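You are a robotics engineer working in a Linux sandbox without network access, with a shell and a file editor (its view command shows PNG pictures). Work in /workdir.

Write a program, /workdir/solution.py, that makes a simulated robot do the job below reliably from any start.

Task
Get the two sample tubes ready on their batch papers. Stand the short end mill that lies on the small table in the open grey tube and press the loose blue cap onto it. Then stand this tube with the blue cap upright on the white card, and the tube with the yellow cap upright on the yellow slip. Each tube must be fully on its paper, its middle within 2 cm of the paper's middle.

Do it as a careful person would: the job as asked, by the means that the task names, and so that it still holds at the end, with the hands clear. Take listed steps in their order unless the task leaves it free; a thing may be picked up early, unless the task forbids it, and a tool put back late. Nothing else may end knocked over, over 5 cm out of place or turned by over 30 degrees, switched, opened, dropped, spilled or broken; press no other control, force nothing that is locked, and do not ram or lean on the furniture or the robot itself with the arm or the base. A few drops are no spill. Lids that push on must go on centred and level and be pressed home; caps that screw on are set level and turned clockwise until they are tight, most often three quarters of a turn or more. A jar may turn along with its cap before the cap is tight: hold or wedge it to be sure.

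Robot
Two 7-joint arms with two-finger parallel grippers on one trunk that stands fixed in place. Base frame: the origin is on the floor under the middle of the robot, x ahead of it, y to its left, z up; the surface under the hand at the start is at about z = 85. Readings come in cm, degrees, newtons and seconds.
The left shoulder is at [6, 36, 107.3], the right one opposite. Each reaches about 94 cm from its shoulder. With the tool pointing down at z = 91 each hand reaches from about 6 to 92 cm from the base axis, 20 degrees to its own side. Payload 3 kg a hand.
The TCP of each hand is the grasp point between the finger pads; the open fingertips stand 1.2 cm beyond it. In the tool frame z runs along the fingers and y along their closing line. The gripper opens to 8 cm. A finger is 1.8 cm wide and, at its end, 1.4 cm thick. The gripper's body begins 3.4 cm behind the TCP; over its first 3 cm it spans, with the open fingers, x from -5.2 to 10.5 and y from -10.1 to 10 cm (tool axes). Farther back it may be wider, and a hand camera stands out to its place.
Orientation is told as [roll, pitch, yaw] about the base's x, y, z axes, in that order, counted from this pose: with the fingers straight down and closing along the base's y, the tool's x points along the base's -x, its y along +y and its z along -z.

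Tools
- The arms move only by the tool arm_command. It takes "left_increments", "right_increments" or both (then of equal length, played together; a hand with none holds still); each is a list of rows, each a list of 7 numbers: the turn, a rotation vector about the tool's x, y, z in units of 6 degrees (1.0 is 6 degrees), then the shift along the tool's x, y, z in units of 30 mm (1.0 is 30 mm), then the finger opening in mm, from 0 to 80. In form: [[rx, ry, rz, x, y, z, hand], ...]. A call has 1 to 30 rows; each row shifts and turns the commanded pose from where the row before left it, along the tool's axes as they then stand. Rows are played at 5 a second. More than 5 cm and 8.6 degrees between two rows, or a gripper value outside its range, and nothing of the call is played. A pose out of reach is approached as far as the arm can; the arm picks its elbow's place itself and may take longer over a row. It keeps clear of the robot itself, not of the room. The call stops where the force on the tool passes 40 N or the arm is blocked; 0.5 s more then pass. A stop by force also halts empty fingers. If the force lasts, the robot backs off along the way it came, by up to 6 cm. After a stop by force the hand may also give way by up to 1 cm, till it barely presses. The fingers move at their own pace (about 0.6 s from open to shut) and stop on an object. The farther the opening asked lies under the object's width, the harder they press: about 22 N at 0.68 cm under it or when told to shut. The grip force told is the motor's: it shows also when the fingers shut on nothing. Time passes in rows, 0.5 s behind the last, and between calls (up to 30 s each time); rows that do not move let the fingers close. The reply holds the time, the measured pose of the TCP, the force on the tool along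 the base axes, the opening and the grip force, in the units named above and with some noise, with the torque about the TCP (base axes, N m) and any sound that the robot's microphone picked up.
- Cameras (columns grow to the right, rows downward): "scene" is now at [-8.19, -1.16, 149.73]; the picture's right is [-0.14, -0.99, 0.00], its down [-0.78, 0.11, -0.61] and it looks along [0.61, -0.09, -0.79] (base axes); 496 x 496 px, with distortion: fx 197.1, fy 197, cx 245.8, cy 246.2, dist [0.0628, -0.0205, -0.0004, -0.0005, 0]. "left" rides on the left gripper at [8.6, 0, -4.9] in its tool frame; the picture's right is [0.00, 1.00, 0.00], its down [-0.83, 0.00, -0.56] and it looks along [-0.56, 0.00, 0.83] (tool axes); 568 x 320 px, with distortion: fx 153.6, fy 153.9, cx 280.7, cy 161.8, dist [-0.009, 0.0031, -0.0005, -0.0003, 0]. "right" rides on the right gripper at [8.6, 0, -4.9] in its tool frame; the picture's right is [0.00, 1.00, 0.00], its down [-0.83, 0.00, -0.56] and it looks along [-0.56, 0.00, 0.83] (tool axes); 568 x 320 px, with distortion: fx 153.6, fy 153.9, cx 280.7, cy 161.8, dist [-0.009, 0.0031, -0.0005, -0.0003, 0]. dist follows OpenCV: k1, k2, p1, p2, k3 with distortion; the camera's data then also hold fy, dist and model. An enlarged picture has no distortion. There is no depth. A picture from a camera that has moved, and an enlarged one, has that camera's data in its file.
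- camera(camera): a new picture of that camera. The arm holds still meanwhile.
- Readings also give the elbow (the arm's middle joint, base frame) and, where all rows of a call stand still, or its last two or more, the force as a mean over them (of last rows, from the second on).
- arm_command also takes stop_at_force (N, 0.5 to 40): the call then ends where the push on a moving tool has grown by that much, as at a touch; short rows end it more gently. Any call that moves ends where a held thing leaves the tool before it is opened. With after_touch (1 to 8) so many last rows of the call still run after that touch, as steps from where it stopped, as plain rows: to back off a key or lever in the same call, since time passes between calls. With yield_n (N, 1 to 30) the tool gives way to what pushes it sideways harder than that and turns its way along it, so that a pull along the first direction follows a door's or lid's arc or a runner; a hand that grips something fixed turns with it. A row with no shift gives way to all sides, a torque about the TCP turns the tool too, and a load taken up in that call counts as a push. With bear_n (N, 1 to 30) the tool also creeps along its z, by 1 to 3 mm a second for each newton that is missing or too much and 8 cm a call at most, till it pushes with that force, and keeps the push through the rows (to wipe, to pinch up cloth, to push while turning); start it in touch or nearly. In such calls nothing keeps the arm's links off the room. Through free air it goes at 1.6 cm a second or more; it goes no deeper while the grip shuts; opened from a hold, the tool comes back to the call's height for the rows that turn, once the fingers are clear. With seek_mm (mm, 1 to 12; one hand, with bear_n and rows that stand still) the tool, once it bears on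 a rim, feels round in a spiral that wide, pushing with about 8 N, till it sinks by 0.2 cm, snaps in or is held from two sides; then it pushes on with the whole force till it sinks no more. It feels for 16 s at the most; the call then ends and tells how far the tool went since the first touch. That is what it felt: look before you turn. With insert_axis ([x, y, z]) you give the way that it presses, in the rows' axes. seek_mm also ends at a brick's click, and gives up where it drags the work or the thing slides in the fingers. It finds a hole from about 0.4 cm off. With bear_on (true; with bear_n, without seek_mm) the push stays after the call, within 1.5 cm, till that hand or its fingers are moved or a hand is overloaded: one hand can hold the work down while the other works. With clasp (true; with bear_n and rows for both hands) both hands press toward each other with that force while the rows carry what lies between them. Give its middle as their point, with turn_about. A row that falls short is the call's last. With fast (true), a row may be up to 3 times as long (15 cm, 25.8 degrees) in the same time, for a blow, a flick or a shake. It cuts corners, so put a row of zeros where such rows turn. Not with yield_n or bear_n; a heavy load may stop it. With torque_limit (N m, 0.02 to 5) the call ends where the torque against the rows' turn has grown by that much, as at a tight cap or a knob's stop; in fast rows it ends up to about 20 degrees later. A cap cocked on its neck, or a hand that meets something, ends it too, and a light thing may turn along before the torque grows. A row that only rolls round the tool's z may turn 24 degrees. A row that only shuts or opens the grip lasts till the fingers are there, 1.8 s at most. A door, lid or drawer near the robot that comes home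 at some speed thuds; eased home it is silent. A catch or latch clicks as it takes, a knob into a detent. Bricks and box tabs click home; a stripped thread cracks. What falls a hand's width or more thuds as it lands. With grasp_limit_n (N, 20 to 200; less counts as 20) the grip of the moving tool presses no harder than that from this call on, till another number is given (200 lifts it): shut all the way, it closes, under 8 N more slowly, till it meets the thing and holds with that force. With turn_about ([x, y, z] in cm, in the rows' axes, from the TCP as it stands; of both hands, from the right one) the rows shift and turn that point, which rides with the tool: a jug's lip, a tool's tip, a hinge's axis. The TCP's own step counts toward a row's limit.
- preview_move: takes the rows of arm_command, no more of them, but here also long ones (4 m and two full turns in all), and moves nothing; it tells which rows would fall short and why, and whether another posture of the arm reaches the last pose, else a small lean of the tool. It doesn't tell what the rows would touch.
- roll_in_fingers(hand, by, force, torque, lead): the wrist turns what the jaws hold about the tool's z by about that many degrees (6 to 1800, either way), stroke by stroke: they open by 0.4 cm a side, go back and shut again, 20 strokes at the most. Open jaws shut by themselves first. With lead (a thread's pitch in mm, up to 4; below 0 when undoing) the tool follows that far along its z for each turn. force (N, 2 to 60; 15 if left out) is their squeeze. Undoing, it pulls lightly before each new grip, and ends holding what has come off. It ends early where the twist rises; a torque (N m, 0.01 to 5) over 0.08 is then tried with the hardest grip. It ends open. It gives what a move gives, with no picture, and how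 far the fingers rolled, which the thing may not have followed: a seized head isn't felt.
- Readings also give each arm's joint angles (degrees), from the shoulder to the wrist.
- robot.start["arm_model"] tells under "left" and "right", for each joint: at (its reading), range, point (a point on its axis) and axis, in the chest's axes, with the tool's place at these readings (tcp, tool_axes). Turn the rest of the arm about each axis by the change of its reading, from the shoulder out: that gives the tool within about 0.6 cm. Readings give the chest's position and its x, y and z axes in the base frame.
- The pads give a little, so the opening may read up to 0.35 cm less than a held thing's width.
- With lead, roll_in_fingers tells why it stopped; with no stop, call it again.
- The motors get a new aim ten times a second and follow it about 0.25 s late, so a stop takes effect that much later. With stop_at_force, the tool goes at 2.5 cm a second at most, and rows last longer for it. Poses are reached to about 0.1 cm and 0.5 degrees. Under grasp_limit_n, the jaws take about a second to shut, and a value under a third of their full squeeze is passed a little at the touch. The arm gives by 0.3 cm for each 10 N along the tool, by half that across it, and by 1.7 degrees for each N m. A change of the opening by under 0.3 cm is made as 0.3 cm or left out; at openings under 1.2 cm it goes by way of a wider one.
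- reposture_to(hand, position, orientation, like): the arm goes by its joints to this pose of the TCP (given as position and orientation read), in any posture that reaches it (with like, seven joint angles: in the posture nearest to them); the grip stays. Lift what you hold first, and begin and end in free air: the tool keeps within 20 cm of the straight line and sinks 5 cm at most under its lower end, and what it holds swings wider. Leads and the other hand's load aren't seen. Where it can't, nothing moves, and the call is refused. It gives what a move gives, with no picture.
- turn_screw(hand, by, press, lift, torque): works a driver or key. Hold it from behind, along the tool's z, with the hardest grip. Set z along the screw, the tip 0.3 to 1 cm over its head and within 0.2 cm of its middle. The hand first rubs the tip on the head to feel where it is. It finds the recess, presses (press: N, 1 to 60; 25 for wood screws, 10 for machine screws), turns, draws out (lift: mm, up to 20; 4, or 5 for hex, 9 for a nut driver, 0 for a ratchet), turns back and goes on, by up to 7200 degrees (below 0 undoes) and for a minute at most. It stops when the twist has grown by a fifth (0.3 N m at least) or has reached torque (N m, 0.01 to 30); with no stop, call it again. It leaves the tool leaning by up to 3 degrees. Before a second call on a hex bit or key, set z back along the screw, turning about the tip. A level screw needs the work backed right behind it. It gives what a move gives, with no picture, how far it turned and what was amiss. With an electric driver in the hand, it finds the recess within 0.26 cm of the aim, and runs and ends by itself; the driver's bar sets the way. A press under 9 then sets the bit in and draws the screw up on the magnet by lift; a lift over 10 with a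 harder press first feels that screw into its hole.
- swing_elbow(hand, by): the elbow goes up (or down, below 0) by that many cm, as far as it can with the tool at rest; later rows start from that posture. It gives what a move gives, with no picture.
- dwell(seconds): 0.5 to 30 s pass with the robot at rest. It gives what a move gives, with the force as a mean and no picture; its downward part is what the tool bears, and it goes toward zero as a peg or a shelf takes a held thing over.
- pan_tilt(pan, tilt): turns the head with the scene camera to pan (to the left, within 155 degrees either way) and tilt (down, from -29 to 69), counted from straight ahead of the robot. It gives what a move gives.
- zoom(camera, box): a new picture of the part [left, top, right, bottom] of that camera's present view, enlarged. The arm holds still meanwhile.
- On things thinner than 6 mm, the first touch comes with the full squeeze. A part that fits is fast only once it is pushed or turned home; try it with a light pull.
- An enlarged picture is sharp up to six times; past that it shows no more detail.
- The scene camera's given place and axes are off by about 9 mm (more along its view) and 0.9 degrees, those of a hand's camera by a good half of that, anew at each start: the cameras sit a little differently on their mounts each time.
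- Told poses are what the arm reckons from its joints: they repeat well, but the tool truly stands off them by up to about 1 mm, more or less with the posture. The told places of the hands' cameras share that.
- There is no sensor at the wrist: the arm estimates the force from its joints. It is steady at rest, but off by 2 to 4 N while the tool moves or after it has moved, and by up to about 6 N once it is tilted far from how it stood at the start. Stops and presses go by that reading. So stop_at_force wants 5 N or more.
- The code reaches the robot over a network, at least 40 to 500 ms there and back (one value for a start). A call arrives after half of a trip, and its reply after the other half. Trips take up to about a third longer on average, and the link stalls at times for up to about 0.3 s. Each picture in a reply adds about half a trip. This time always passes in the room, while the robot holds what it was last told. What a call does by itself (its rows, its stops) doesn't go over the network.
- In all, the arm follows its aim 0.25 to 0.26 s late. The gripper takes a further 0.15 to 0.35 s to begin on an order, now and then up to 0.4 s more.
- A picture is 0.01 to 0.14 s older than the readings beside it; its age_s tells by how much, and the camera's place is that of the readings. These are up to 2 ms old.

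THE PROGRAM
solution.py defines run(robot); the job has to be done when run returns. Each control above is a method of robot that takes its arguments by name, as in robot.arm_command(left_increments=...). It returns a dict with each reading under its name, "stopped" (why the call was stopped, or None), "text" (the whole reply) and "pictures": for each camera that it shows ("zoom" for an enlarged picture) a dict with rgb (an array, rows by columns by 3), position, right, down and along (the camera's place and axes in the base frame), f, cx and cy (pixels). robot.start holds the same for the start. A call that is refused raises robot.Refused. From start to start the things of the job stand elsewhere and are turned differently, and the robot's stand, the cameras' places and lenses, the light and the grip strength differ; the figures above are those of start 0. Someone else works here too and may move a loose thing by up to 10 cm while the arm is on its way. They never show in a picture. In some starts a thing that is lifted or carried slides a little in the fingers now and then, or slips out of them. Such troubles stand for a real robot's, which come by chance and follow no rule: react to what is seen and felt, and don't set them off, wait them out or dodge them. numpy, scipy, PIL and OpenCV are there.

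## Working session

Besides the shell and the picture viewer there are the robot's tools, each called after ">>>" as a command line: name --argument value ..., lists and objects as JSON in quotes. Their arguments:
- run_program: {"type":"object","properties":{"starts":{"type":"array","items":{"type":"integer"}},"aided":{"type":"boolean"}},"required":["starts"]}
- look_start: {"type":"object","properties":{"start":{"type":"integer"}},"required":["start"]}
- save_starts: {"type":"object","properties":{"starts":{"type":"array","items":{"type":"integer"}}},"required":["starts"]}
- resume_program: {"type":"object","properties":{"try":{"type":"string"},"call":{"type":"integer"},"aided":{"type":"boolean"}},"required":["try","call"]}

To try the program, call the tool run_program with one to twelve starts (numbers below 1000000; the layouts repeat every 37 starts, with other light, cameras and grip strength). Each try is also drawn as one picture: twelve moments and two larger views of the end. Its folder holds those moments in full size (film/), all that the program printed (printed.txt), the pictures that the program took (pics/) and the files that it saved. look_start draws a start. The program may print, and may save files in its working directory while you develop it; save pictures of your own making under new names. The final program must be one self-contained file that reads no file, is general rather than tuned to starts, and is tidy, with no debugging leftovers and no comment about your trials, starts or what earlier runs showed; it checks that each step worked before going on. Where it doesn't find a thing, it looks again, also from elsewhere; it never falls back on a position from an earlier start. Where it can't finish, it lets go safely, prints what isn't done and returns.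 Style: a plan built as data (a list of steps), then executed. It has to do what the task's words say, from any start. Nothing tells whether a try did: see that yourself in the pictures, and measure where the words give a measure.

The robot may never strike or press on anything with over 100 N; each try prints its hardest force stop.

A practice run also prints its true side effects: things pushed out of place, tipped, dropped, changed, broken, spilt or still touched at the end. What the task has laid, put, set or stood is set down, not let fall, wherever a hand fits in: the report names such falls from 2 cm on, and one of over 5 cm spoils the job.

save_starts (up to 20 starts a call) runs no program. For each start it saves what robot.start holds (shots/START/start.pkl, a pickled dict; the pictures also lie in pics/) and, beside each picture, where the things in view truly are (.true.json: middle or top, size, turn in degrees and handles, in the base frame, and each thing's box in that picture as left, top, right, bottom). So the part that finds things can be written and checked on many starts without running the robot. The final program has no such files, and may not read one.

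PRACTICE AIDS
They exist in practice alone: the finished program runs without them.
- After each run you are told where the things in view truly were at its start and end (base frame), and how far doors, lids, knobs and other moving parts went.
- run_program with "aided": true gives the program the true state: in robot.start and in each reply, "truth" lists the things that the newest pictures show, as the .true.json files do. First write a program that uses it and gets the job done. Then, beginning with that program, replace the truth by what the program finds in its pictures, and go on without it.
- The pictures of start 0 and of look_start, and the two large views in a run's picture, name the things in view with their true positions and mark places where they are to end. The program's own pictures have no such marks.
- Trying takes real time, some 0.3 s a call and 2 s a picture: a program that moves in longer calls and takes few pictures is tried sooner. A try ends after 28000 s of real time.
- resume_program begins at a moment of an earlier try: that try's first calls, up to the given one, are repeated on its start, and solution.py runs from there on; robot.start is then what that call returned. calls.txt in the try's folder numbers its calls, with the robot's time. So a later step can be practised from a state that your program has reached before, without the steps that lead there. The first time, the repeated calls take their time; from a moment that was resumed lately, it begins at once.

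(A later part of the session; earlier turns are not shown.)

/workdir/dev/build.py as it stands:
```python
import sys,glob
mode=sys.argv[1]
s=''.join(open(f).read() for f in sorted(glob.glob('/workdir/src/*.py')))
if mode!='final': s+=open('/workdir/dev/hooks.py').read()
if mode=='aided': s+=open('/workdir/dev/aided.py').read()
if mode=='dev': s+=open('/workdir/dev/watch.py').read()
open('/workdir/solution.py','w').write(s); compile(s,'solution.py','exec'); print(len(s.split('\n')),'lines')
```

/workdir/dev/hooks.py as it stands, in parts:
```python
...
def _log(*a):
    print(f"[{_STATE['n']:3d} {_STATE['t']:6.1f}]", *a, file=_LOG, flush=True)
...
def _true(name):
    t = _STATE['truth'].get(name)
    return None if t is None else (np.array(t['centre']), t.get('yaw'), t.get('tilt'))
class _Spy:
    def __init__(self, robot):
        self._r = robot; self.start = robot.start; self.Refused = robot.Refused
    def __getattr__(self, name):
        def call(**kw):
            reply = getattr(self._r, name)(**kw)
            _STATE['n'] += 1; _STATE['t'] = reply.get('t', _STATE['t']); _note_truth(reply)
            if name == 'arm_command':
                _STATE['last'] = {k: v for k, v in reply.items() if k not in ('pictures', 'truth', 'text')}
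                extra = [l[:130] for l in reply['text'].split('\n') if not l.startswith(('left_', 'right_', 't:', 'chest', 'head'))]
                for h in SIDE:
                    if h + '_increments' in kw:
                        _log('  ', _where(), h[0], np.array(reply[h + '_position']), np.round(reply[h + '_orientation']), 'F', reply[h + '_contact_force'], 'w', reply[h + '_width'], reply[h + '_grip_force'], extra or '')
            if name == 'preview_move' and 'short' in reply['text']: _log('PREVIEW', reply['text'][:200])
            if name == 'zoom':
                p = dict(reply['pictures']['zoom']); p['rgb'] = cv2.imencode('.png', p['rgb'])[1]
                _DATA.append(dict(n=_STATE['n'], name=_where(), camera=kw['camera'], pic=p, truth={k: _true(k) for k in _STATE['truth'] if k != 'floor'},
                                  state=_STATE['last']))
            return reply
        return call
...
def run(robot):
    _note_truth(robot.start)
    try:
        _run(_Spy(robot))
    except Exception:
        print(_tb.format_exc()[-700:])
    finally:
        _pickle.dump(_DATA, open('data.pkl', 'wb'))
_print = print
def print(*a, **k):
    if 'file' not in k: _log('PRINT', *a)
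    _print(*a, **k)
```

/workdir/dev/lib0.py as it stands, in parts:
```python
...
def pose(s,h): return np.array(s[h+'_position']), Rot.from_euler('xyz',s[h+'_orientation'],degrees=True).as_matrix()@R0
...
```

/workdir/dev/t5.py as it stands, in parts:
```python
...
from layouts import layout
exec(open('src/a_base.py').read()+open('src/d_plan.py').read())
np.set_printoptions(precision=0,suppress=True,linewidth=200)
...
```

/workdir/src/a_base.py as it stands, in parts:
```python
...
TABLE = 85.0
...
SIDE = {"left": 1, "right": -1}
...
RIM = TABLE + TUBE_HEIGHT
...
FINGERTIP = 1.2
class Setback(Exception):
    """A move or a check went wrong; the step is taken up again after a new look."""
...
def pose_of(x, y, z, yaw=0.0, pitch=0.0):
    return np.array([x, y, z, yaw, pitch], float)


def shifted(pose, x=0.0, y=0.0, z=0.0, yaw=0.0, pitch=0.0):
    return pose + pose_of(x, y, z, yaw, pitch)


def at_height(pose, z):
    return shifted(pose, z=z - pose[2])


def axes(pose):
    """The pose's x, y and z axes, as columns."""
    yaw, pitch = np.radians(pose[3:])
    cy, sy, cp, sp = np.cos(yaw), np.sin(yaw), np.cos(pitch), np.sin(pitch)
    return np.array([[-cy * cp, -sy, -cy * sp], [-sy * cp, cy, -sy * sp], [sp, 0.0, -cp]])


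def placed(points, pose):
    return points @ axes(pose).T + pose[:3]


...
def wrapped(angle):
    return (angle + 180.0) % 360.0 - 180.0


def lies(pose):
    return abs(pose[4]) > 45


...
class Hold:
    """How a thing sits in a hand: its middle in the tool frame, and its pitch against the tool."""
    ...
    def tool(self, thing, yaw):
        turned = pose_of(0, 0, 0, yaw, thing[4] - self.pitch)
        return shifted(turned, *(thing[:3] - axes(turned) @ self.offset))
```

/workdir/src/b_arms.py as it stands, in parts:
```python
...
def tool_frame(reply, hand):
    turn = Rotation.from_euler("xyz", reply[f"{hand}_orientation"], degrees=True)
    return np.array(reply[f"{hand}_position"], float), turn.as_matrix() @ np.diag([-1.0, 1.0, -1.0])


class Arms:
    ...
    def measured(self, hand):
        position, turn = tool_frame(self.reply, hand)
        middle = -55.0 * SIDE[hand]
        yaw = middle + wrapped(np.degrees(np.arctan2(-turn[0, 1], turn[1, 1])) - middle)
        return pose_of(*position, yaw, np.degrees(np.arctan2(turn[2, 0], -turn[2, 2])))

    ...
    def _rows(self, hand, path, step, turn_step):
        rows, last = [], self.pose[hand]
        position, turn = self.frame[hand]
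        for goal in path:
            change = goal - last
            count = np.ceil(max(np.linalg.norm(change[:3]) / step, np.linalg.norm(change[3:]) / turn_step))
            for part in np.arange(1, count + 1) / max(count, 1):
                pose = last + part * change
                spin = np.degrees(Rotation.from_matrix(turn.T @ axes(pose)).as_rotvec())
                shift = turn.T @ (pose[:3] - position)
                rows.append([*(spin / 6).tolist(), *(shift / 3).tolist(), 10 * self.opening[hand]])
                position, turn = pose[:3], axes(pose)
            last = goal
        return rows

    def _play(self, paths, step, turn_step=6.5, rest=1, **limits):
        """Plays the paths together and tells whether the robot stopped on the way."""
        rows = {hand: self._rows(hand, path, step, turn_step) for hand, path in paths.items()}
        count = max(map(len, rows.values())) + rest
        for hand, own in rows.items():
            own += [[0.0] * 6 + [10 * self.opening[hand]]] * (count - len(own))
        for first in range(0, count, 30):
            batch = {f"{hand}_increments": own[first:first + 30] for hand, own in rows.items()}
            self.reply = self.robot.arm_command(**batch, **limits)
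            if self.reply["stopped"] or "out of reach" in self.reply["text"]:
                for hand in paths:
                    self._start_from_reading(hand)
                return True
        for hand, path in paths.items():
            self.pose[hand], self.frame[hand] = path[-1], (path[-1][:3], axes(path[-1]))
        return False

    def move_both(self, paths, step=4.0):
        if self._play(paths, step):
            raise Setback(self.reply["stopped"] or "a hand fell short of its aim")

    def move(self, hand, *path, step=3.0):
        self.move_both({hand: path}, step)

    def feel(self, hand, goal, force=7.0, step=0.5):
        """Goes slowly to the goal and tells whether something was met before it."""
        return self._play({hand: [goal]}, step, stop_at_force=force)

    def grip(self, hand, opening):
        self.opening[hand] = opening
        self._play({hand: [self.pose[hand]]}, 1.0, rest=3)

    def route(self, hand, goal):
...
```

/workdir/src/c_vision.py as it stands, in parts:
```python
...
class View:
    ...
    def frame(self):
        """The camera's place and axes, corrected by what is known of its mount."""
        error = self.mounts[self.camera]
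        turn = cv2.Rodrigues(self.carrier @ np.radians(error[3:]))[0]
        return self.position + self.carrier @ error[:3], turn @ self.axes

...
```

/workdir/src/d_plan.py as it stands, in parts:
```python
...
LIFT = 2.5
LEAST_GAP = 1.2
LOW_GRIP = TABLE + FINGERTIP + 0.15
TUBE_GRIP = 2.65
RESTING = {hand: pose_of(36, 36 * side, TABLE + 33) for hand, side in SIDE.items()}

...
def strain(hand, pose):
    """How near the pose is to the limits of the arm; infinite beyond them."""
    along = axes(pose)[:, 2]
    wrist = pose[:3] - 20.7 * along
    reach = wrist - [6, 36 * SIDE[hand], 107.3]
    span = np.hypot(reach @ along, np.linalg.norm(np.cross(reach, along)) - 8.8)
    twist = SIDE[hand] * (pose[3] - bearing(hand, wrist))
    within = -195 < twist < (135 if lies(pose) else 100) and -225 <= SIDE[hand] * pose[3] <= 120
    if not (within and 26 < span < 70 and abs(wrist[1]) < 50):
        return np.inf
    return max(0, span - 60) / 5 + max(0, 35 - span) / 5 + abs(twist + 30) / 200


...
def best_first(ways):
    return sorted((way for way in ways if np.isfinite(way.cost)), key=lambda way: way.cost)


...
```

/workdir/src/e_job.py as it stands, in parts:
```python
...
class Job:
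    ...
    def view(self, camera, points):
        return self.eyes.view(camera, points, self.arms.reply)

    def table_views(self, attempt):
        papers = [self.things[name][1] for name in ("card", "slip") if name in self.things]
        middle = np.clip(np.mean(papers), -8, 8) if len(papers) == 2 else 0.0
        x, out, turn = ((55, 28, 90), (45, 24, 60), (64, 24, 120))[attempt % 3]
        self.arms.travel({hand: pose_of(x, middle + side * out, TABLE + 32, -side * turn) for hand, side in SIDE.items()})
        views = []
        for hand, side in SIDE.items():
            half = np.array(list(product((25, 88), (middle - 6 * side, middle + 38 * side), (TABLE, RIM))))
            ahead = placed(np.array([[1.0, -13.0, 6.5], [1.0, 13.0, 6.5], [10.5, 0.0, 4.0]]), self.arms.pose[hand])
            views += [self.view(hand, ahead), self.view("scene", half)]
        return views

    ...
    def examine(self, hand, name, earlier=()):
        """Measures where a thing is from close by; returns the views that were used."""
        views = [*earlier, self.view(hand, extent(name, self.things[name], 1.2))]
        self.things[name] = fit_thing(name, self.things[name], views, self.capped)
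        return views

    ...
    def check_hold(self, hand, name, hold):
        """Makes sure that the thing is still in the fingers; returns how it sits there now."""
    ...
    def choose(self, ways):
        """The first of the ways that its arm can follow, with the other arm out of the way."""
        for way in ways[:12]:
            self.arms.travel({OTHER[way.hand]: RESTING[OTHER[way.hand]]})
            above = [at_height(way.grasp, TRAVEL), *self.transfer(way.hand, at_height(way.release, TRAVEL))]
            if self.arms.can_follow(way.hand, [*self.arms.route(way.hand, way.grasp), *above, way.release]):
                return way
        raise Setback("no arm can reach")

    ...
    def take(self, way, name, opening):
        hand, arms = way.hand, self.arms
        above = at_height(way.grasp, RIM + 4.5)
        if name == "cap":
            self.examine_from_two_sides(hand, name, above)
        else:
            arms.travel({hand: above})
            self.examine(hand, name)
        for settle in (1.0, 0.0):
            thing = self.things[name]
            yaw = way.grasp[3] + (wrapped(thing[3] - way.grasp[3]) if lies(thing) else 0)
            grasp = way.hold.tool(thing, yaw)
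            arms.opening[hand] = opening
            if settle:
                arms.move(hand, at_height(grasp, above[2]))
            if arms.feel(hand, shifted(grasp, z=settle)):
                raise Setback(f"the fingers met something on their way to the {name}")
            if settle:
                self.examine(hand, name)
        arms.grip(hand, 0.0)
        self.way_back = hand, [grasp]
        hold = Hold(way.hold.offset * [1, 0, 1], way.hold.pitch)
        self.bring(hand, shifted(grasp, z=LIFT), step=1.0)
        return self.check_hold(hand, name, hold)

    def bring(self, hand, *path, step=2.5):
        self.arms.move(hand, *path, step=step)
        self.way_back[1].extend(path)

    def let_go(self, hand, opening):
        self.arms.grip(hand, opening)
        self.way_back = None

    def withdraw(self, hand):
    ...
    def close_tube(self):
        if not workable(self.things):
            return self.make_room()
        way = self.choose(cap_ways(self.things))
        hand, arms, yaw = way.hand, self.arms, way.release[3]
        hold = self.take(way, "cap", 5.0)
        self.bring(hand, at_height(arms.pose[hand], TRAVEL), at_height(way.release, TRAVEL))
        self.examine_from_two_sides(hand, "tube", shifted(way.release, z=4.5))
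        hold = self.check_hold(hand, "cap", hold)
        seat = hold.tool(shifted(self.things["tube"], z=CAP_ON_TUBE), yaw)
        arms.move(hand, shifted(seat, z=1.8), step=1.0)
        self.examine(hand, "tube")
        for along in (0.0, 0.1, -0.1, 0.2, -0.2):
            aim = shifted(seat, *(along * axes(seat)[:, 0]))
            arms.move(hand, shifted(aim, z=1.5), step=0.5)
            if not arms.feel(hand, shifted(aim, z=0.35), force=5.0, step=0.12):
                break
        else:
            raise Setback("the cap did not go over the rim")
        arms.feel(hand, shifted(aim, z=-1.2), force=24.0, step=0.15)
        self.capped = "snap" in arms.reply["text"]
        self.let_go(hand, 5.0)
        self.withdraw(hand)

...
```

View /workdir/dev/m.png

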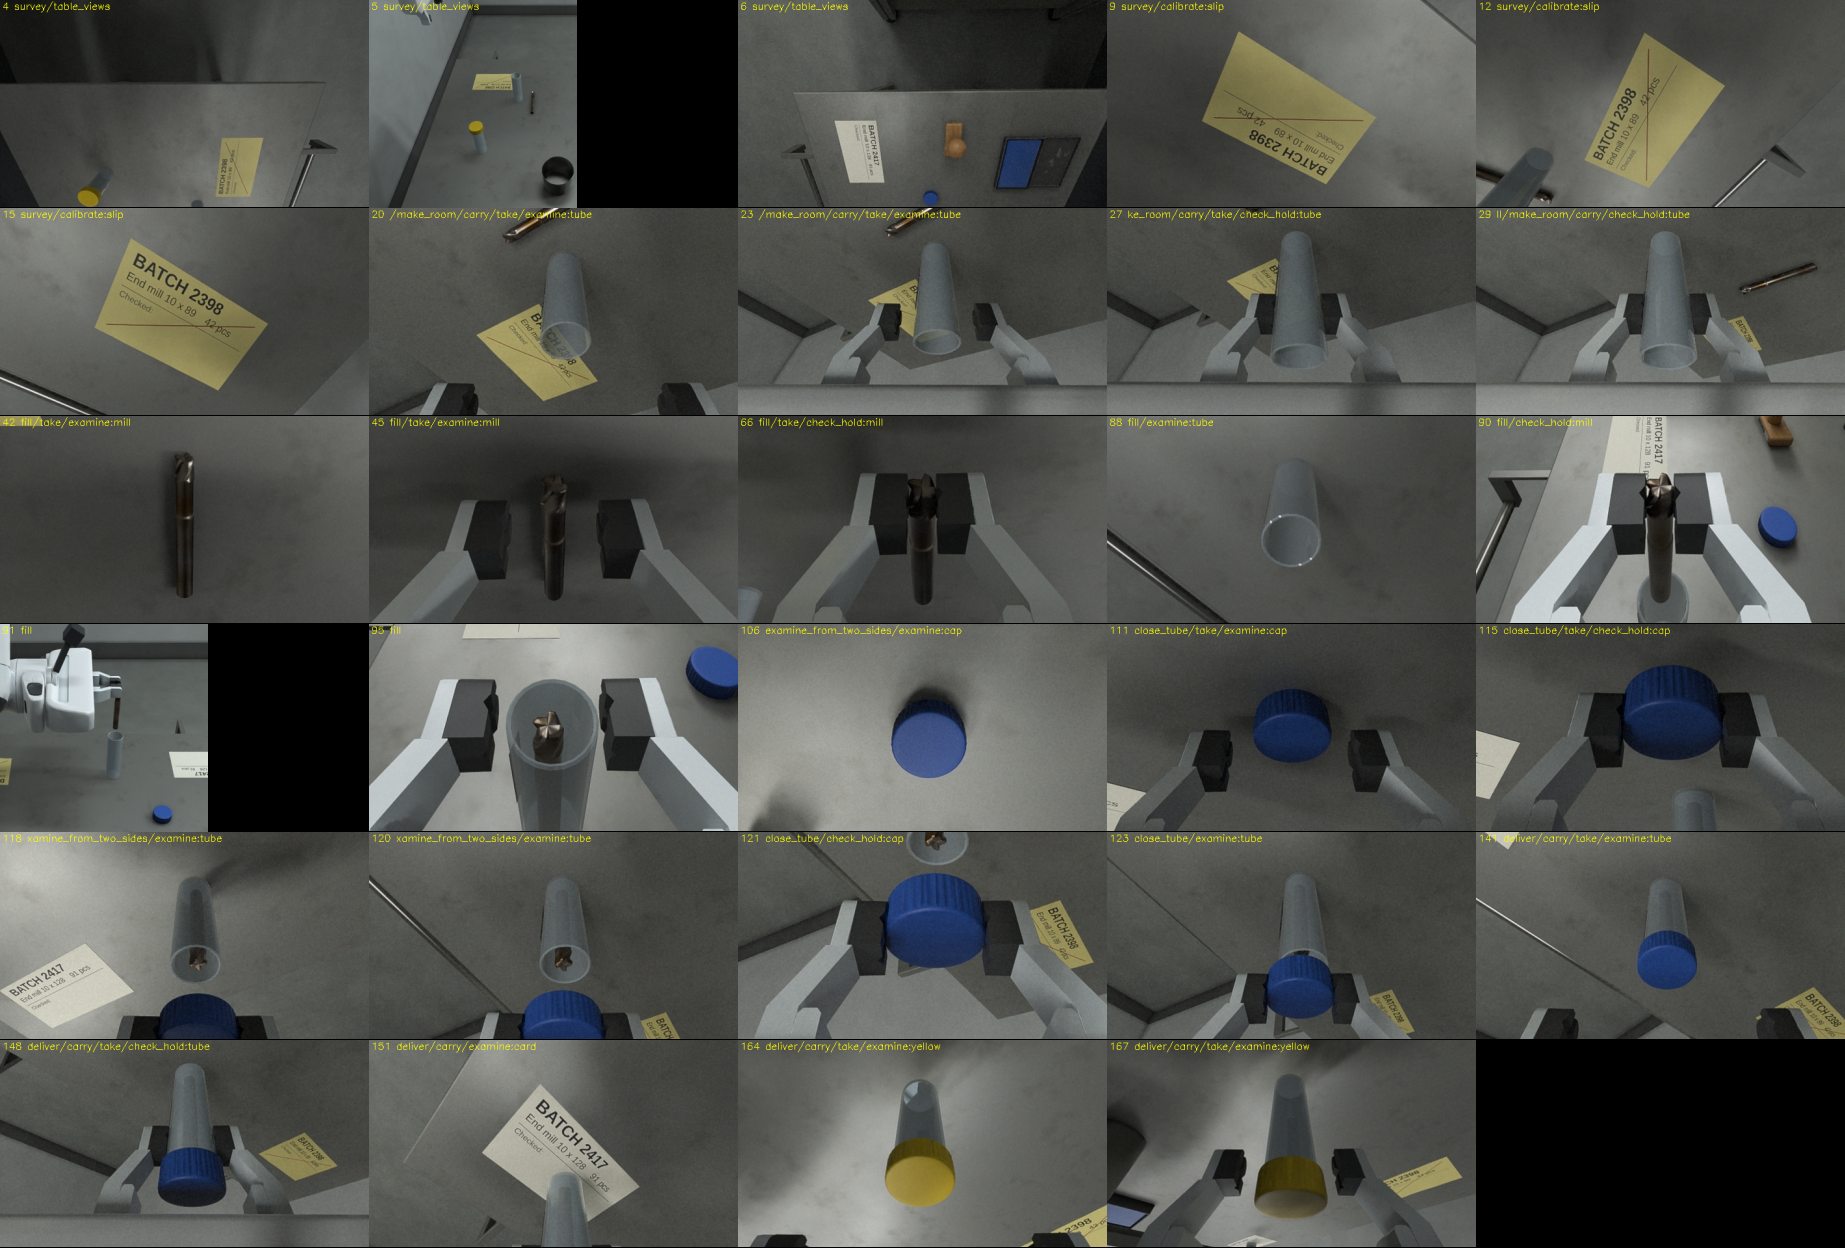

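```bash
cd /workdir; python3 - <<'E'
s=open('src/b_arms.py').read()
s=s.replace('''        for hand, path in paths.items():
            self.pose[hand], self.frame[hand] = path[-1], (path[-1][:3], axes(path[-1]))
        return False
''','''        for hand, path in paths.items():
            self._arrive(hand, path[-1])
        return False

    def _arrive(self, hand, pose):
        """Half of what the hand is off its aim is made good in its next move."""
        position, turn = tool_frame(self.reply, hand)
        self.pose[hand] = pose
        self.frame[hand] = (pose[:3] + position) / 2, Rotation.from_matrix([axes(pose), turn]).mean().as_matrix()
''')
s=s.replace('''    def grip(self, hand, opening):
        self.opening[hand] = opening
        self._play({hand: [self.pose[hand]]}, 1.0, rest=3)
''','''    def grip(self, hand, opening):
        self.opening[hand] = opening
        self.reply = self.robot.arm_command(**{f"{hand}_increments": [[0.0] * 6 + [10 * opening]] * 2})
''')
s=s.replace('''            for part in np.arange(1, count + 1) / max(count, 1):''','''            for part in np.arange(1, count + 1) / count:''')
s=s.replace('''count = np.ceil(max(np.linalg.norm(change[:3]) / step, np.linalg.norm(change[3:]) / turn_step))''','''count = int(max(np.linalg.norm(change[:3]) / step, np.linalg.norm(change[3:]) / turn_step)) + 1''')
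s=s.replace('''turn_step=6.5, rest=1, **limits''','''**limits''').replace("self._rows(hand, path, step, turn_step) for","self._rows(hand, path, step, 7.0) for").replace("count = max(map(len, rows.values())) + rest","count = max(map(len, rows.values())) + 1")
open('src/b_arms.py','w').write(s)

s=open('src/d_plan.py').read()
s=s.replace('''    if not (within and 26 < span < 70 and abs(wrist[1]) < 50):
        return np.inf
    return max(0, span - 60) / 5 + max(0, 35 - span) / 5 + abs(twist + 30) / 200''','''    across = -SIDE[hand] * pose[1]
    if not (within and 26 < span < 70 and abs(wrist[1]) < 50 and across < 20):
        return np.inf
    return (max(0, span - 60) + max(0, 35 - span) + max(0, across - 8)) / 5 + abs(twist + 30) / 200''')
s=s.replace("pose_of(36, 36 * side, TABLE + 33)","pose_of(34, 39 * side, TABLE + 35)")
open('src/d_plan.py','w').write(s)

s=open('src/e_job.py').read()
s=s.replace('''            half = np.array(list(product((25, 88), (middle - 6 * side, middle + 38 * side), (TABLE, RIM))))
            ahead = placed(np.array([[1.0, -13.0, 6.5], [1.0, 13.0, 6.5], [10.5, 0.0, 4.0]]), self.arms.pose[hand])
            views += [self.view(hand, ahead), self.view("scene", half)]''','''            half = np.array(list(product((22, 88), (middle - 7 * side, middle + 37 * side), (TABLE, RIM))))
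            views += [self.view(hand, half[::2]), self.view("scene", half)]''')
s=s.replace('''        for way in ways[:12]:
''','''        for way in best_first(way for hand in SIDE for way in [w for w in ways if w.hand == hand][:4]):
''')
s=s.replace('''        for settle in (1.0, 0.0):
            thing = self.things[name]
            yaw = way.grasp[3] + (wrapped(thing[3] - way.grasp[3]) if lies(thing) else 0)
            grasp = way.hold.tool(thing, yaw)
            arms.opening[hand] = opening
            if settle:
                arms.move(hand, at_height(grasp, above[2]))
            if arms.feel(hand, shifted(grasp, z=settle)):
                raise Setback(f"the fingers met something on their way to the {name}")
            if settle:
                self.examine(hand, name)
        arms.grip(hand, 0.0)
        self.way_back = hand, [grasp]
        hold = Hold(way.hold.offset * [1, 0, 1], way.hold.pitch)
        self.bring(hand, shifted(grasp, z=LIFT), step=1.0)
        return self.check_hold(hand, name, hold)
''','''        arms.opening[hand] = opening
        arms.move(hand, at_height(self.grasp_now(way, name), above[2]))
        if arms.feel(hand, shifted(self.grasp_now(way, name), z=1.0)):
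            raise Setback(f"the fingers met something on their way to the {name}")
        self.examine(hand, name)
        grasp = self.grasp_now(way, name)
        if grasp[2] < LOW_GRIP + 0.1:
            arms.move(hand, shifted(grasp, z=0.5))
            if not arms.feel(hand, shifted(grasp, z=-0.8), force=5.0, step=0.15):
                raise Setback("the fingers did not find the table")
            grasp = at_height(grasp, arms.measured(hand)[2] + LOW_GRIP - TABLE - FINGERTIP)
        arms.move(hand, grasp, step=0.5)
        arms.grip(hand, 0.0)
        self.way_back = hand, [grasp]
        self.bring(hand, shifted(grasp, z=LIFT), step=0.8)
        return self.check_hold(hand, name, way.hold)

    def grasp_now(self, way, name):
        thing = self.things[name]
        return way.hold.tool(thing, way.grasp[3] + (wrapped(thing[3] - way.grasp[3]) if lies(thing) else 0))
''')
s=s.replace('''        arms.feel(hand, shifted(aim, z=-1.2), force=24.0, step=0.15)
        self.capped = "snap" in arms.reply["text"]
''','''        for depth in (0.2, 0.5, 0.8, 1.1, 1.4):
            arms.move(hand, shifted(aim, z=-depth), step=0.2)
            self.capped = "snap" in arms.reply["text"]
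            if self.capped:
                break
        arms.move(hand, at_height(aim, arms.measured(hand)[2]), step=0.2)
''')
open('src/e_job.py','w').write(s)
s=open('src/d_plan.py').read()
s=s.replace("LOW_GRIP = TABLE + FINGERTIP + 0.15","LOW_GRIP = TABLE + FINGERTIP + 0.07")
open('src/d_plan.py','w').write(s)

s=open('dev/hooks.py').read()
s=s.replace("if not l.startswith(('left_', 'right_', 't:', 'chest', 'head'))]","if not l.startswith(('left_', 'right_', 't:', 'chest', 'head')) and 'joints allow' not in l]")
s=s.replace("reply[h + '_grip_force'], extra or '')","reply[h + '_grip_force'], extra or '', _moved())")
s=s.replace("class _Spy:","""_SEEN = {}
def _moved():
    out = []
    for k in ('mill', 'tube', 'cap', 'yellow', 'card', 'slip', 'stamp', 'cup', 'pad'):
        t = _true(k)
        if t is None: continue
        if k in _SEEN and (np.linalg.norm(t[0] - _SEEN[k][0]) > 0.12 or t[2] != _SEEN[k][2]):
            out.append(f'{k}{t[0]}t{t[2]}'); _SEEN[k] = t
        _SEEN.setdefault(k, t)
    return ' '.join(out)
class _Spy:""")
s=s.replace("_log('PRINT', *a)\n    _print(*a, **k)","_log('PRINT', *a); a = [str(x)[:110] for x in a]\n    _print(*a, **k)").replace("print(_tb.format_exc()[-700:])","_log(_tb.format_exc()); _print(_tb.format_exc()[-300:])")
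open('dev/hooks.py','w').write(s)
E
python3 dev/t5.py | cut -c1-200; python3 dev/build.py aided
```

```text
0 0.2s tube[58. 12.]->[65. -6.] l[-60.   0.] | fill l -180 90 c3.3 | cap r 30 60 c0.6 | tube r[45.  0.] c0.1 2 | yellow l[-45.   0.] c1.2 2
1 0.2s tube[ 58. -18.]->[ 62. -18.] r[45.  0.] | fill r 180 -60 c1.9 | cap r 30 45 c0.5 | tube r[45.  0.] c0.1 2 | yellow l[-60.   0.] c1.1 2
2 0.4s yellow[53. -0.]->[65. -6.] r[60.  0.] | tube[37. -5.]->[50. -6.] l[-45.   0.] | fill l -180 90 c3.4 | cap r 120 60 c1.6 | tube r[45.  0.] c0.2 2 | yellow l[-60.   0.] c0.9 2
3 0.2s tube[62. 15.]->[47.  6.] l[-60.   0.] | fill r 0 -90 c3.2 | cap l -150 -60 c1.0 | tube l[-60.   0.] c1.1 2 | yellow r[45.  0.] c0.5 2
4 0.1s fill l 0 60 c2.2 | cap r 75 90 c3.9 | tube l[-30.  20.] c2.3 2 | yellow r[45.  0.] c0.5 2
5 0.3s fill l -180 90 c1.7 | cap r 30 105 c0.9 | tube r[75.  0.] c2.2 2 | yellow l[-60.   0.] c0.8 2
6 0.1s fill r 180 -120 c6.5 | cap r 30 60 c0.6 | tube r[45.  0.] c0.9 2 | yellow l[-45.   0.] c0.9 2
7 0.2s tube[72.  3.]->[71. -6.] r[ 45. -20.] | fill l -180 90 c4.1 | cap r 30 60 c1.3 | tube r[45.  0.] c1.6 2 | yellow l[-45.   0.] c1.0 2
8 0.2s tube[ 61. -13.]->[62. -9.] r[60.  0.] | fill l -180 90 c1.5 | cap r 30 60 c0.7 | tube r[45.  0.] c0.1 2 | yellow l[-45.   0.] c0.2 2
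9 0.2s tube[45. -4.]->[47.  6.] r[75.  0.] | fill r 0 -90 c3.2 | cap l -150 -60 c1.0 | tube l[-60.   0.] c1.1 2 | yellow r[45.  0.] c1.2 2
10 0.2s tube[80. -3.]->[68. -6.] r[ 45. -20.] | fill l -180 75 c4.1 | cap r 30 60 c0.7 | tube r[45.  0.] c0.1 2 | yellow l[-45.   0.] c0.1 2
11 0.2s tube[ 81. -13.]->[68. -6.] r[ 45. -20.] | fill l -180 90 c3.4 | cap r 30 60 c0.7 | tube r[45.  0.] c0.1 2 | yellow l[-60.   0.] c0.2 2
12 0.2s tube[76.  0.]->[68. -6.] r[ 45. -20.] | fill r 180 -75 c2.0 | cap r 30 60 c0.7 | tube r[45.  0.] c0.2 2 | yellow l[-45.   0.] c0.0 2
13 0.4s yellow[55.  0.]->[ 65. -15.] r[60.  0.] | yellow[ 65. -15.]->[41. -6.] r[30.  0.] | tube[ 36. -19.]->[ 62. -18.] r[75.  0.] | fill r 180 -60 c1.9 | cap r 30 45 c0.5 | tube r[45.  0.] c0.1 2 | 
14 0.2s tube[60. -6.]->[65. -6.] r[60.  0.] | fill l -180 90 c3.7 | cap r 30 60 c0.8 | tube r[45.  0.] c0.1 2 | yellow l[-45.   0.] c0.7 2
15 0.2s tube[58. -7.]->[ 62. -12.] r[60.  0.] | fill r 180 -60 c2.4 | cap r 30 60 c0.6 | tube r[45.  0.] c0.1 2 | yellow l[-60.   0.] c0.1 2
16 0.2s tube[ 56. -14.]->[47.  6.] r[45.  0.] | fill r 0 -90 c3.2 | cap l -150 -60 c1.0 | tube l[-60.   0.] c1.1 2 | yellow r[60.  0.] c0.5 2
17 0.2s tube[ 49. -20.]->[ 62. -18.] r[45.  0.] | fill r 180 -60 c3.6 | cap r 30 45 c0.5 | tube r[45.  0.] c0.1 2 | yellow l[-60.   0.] c0.0 2
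18 0.1s fill r 180 -90 c1.6 | cap r 30 45 c1.4 | tube r[45.  0.] c0.8 2 | yellow l[-60.  20.] c3.1 2
19 0.1s fill r 180 -60 c3.1 | cap r 30 45 c1.5 | tube r[30.  0.] c0.1 2 | yellow l[-15.   0.] c0.9 2
835 lines
```

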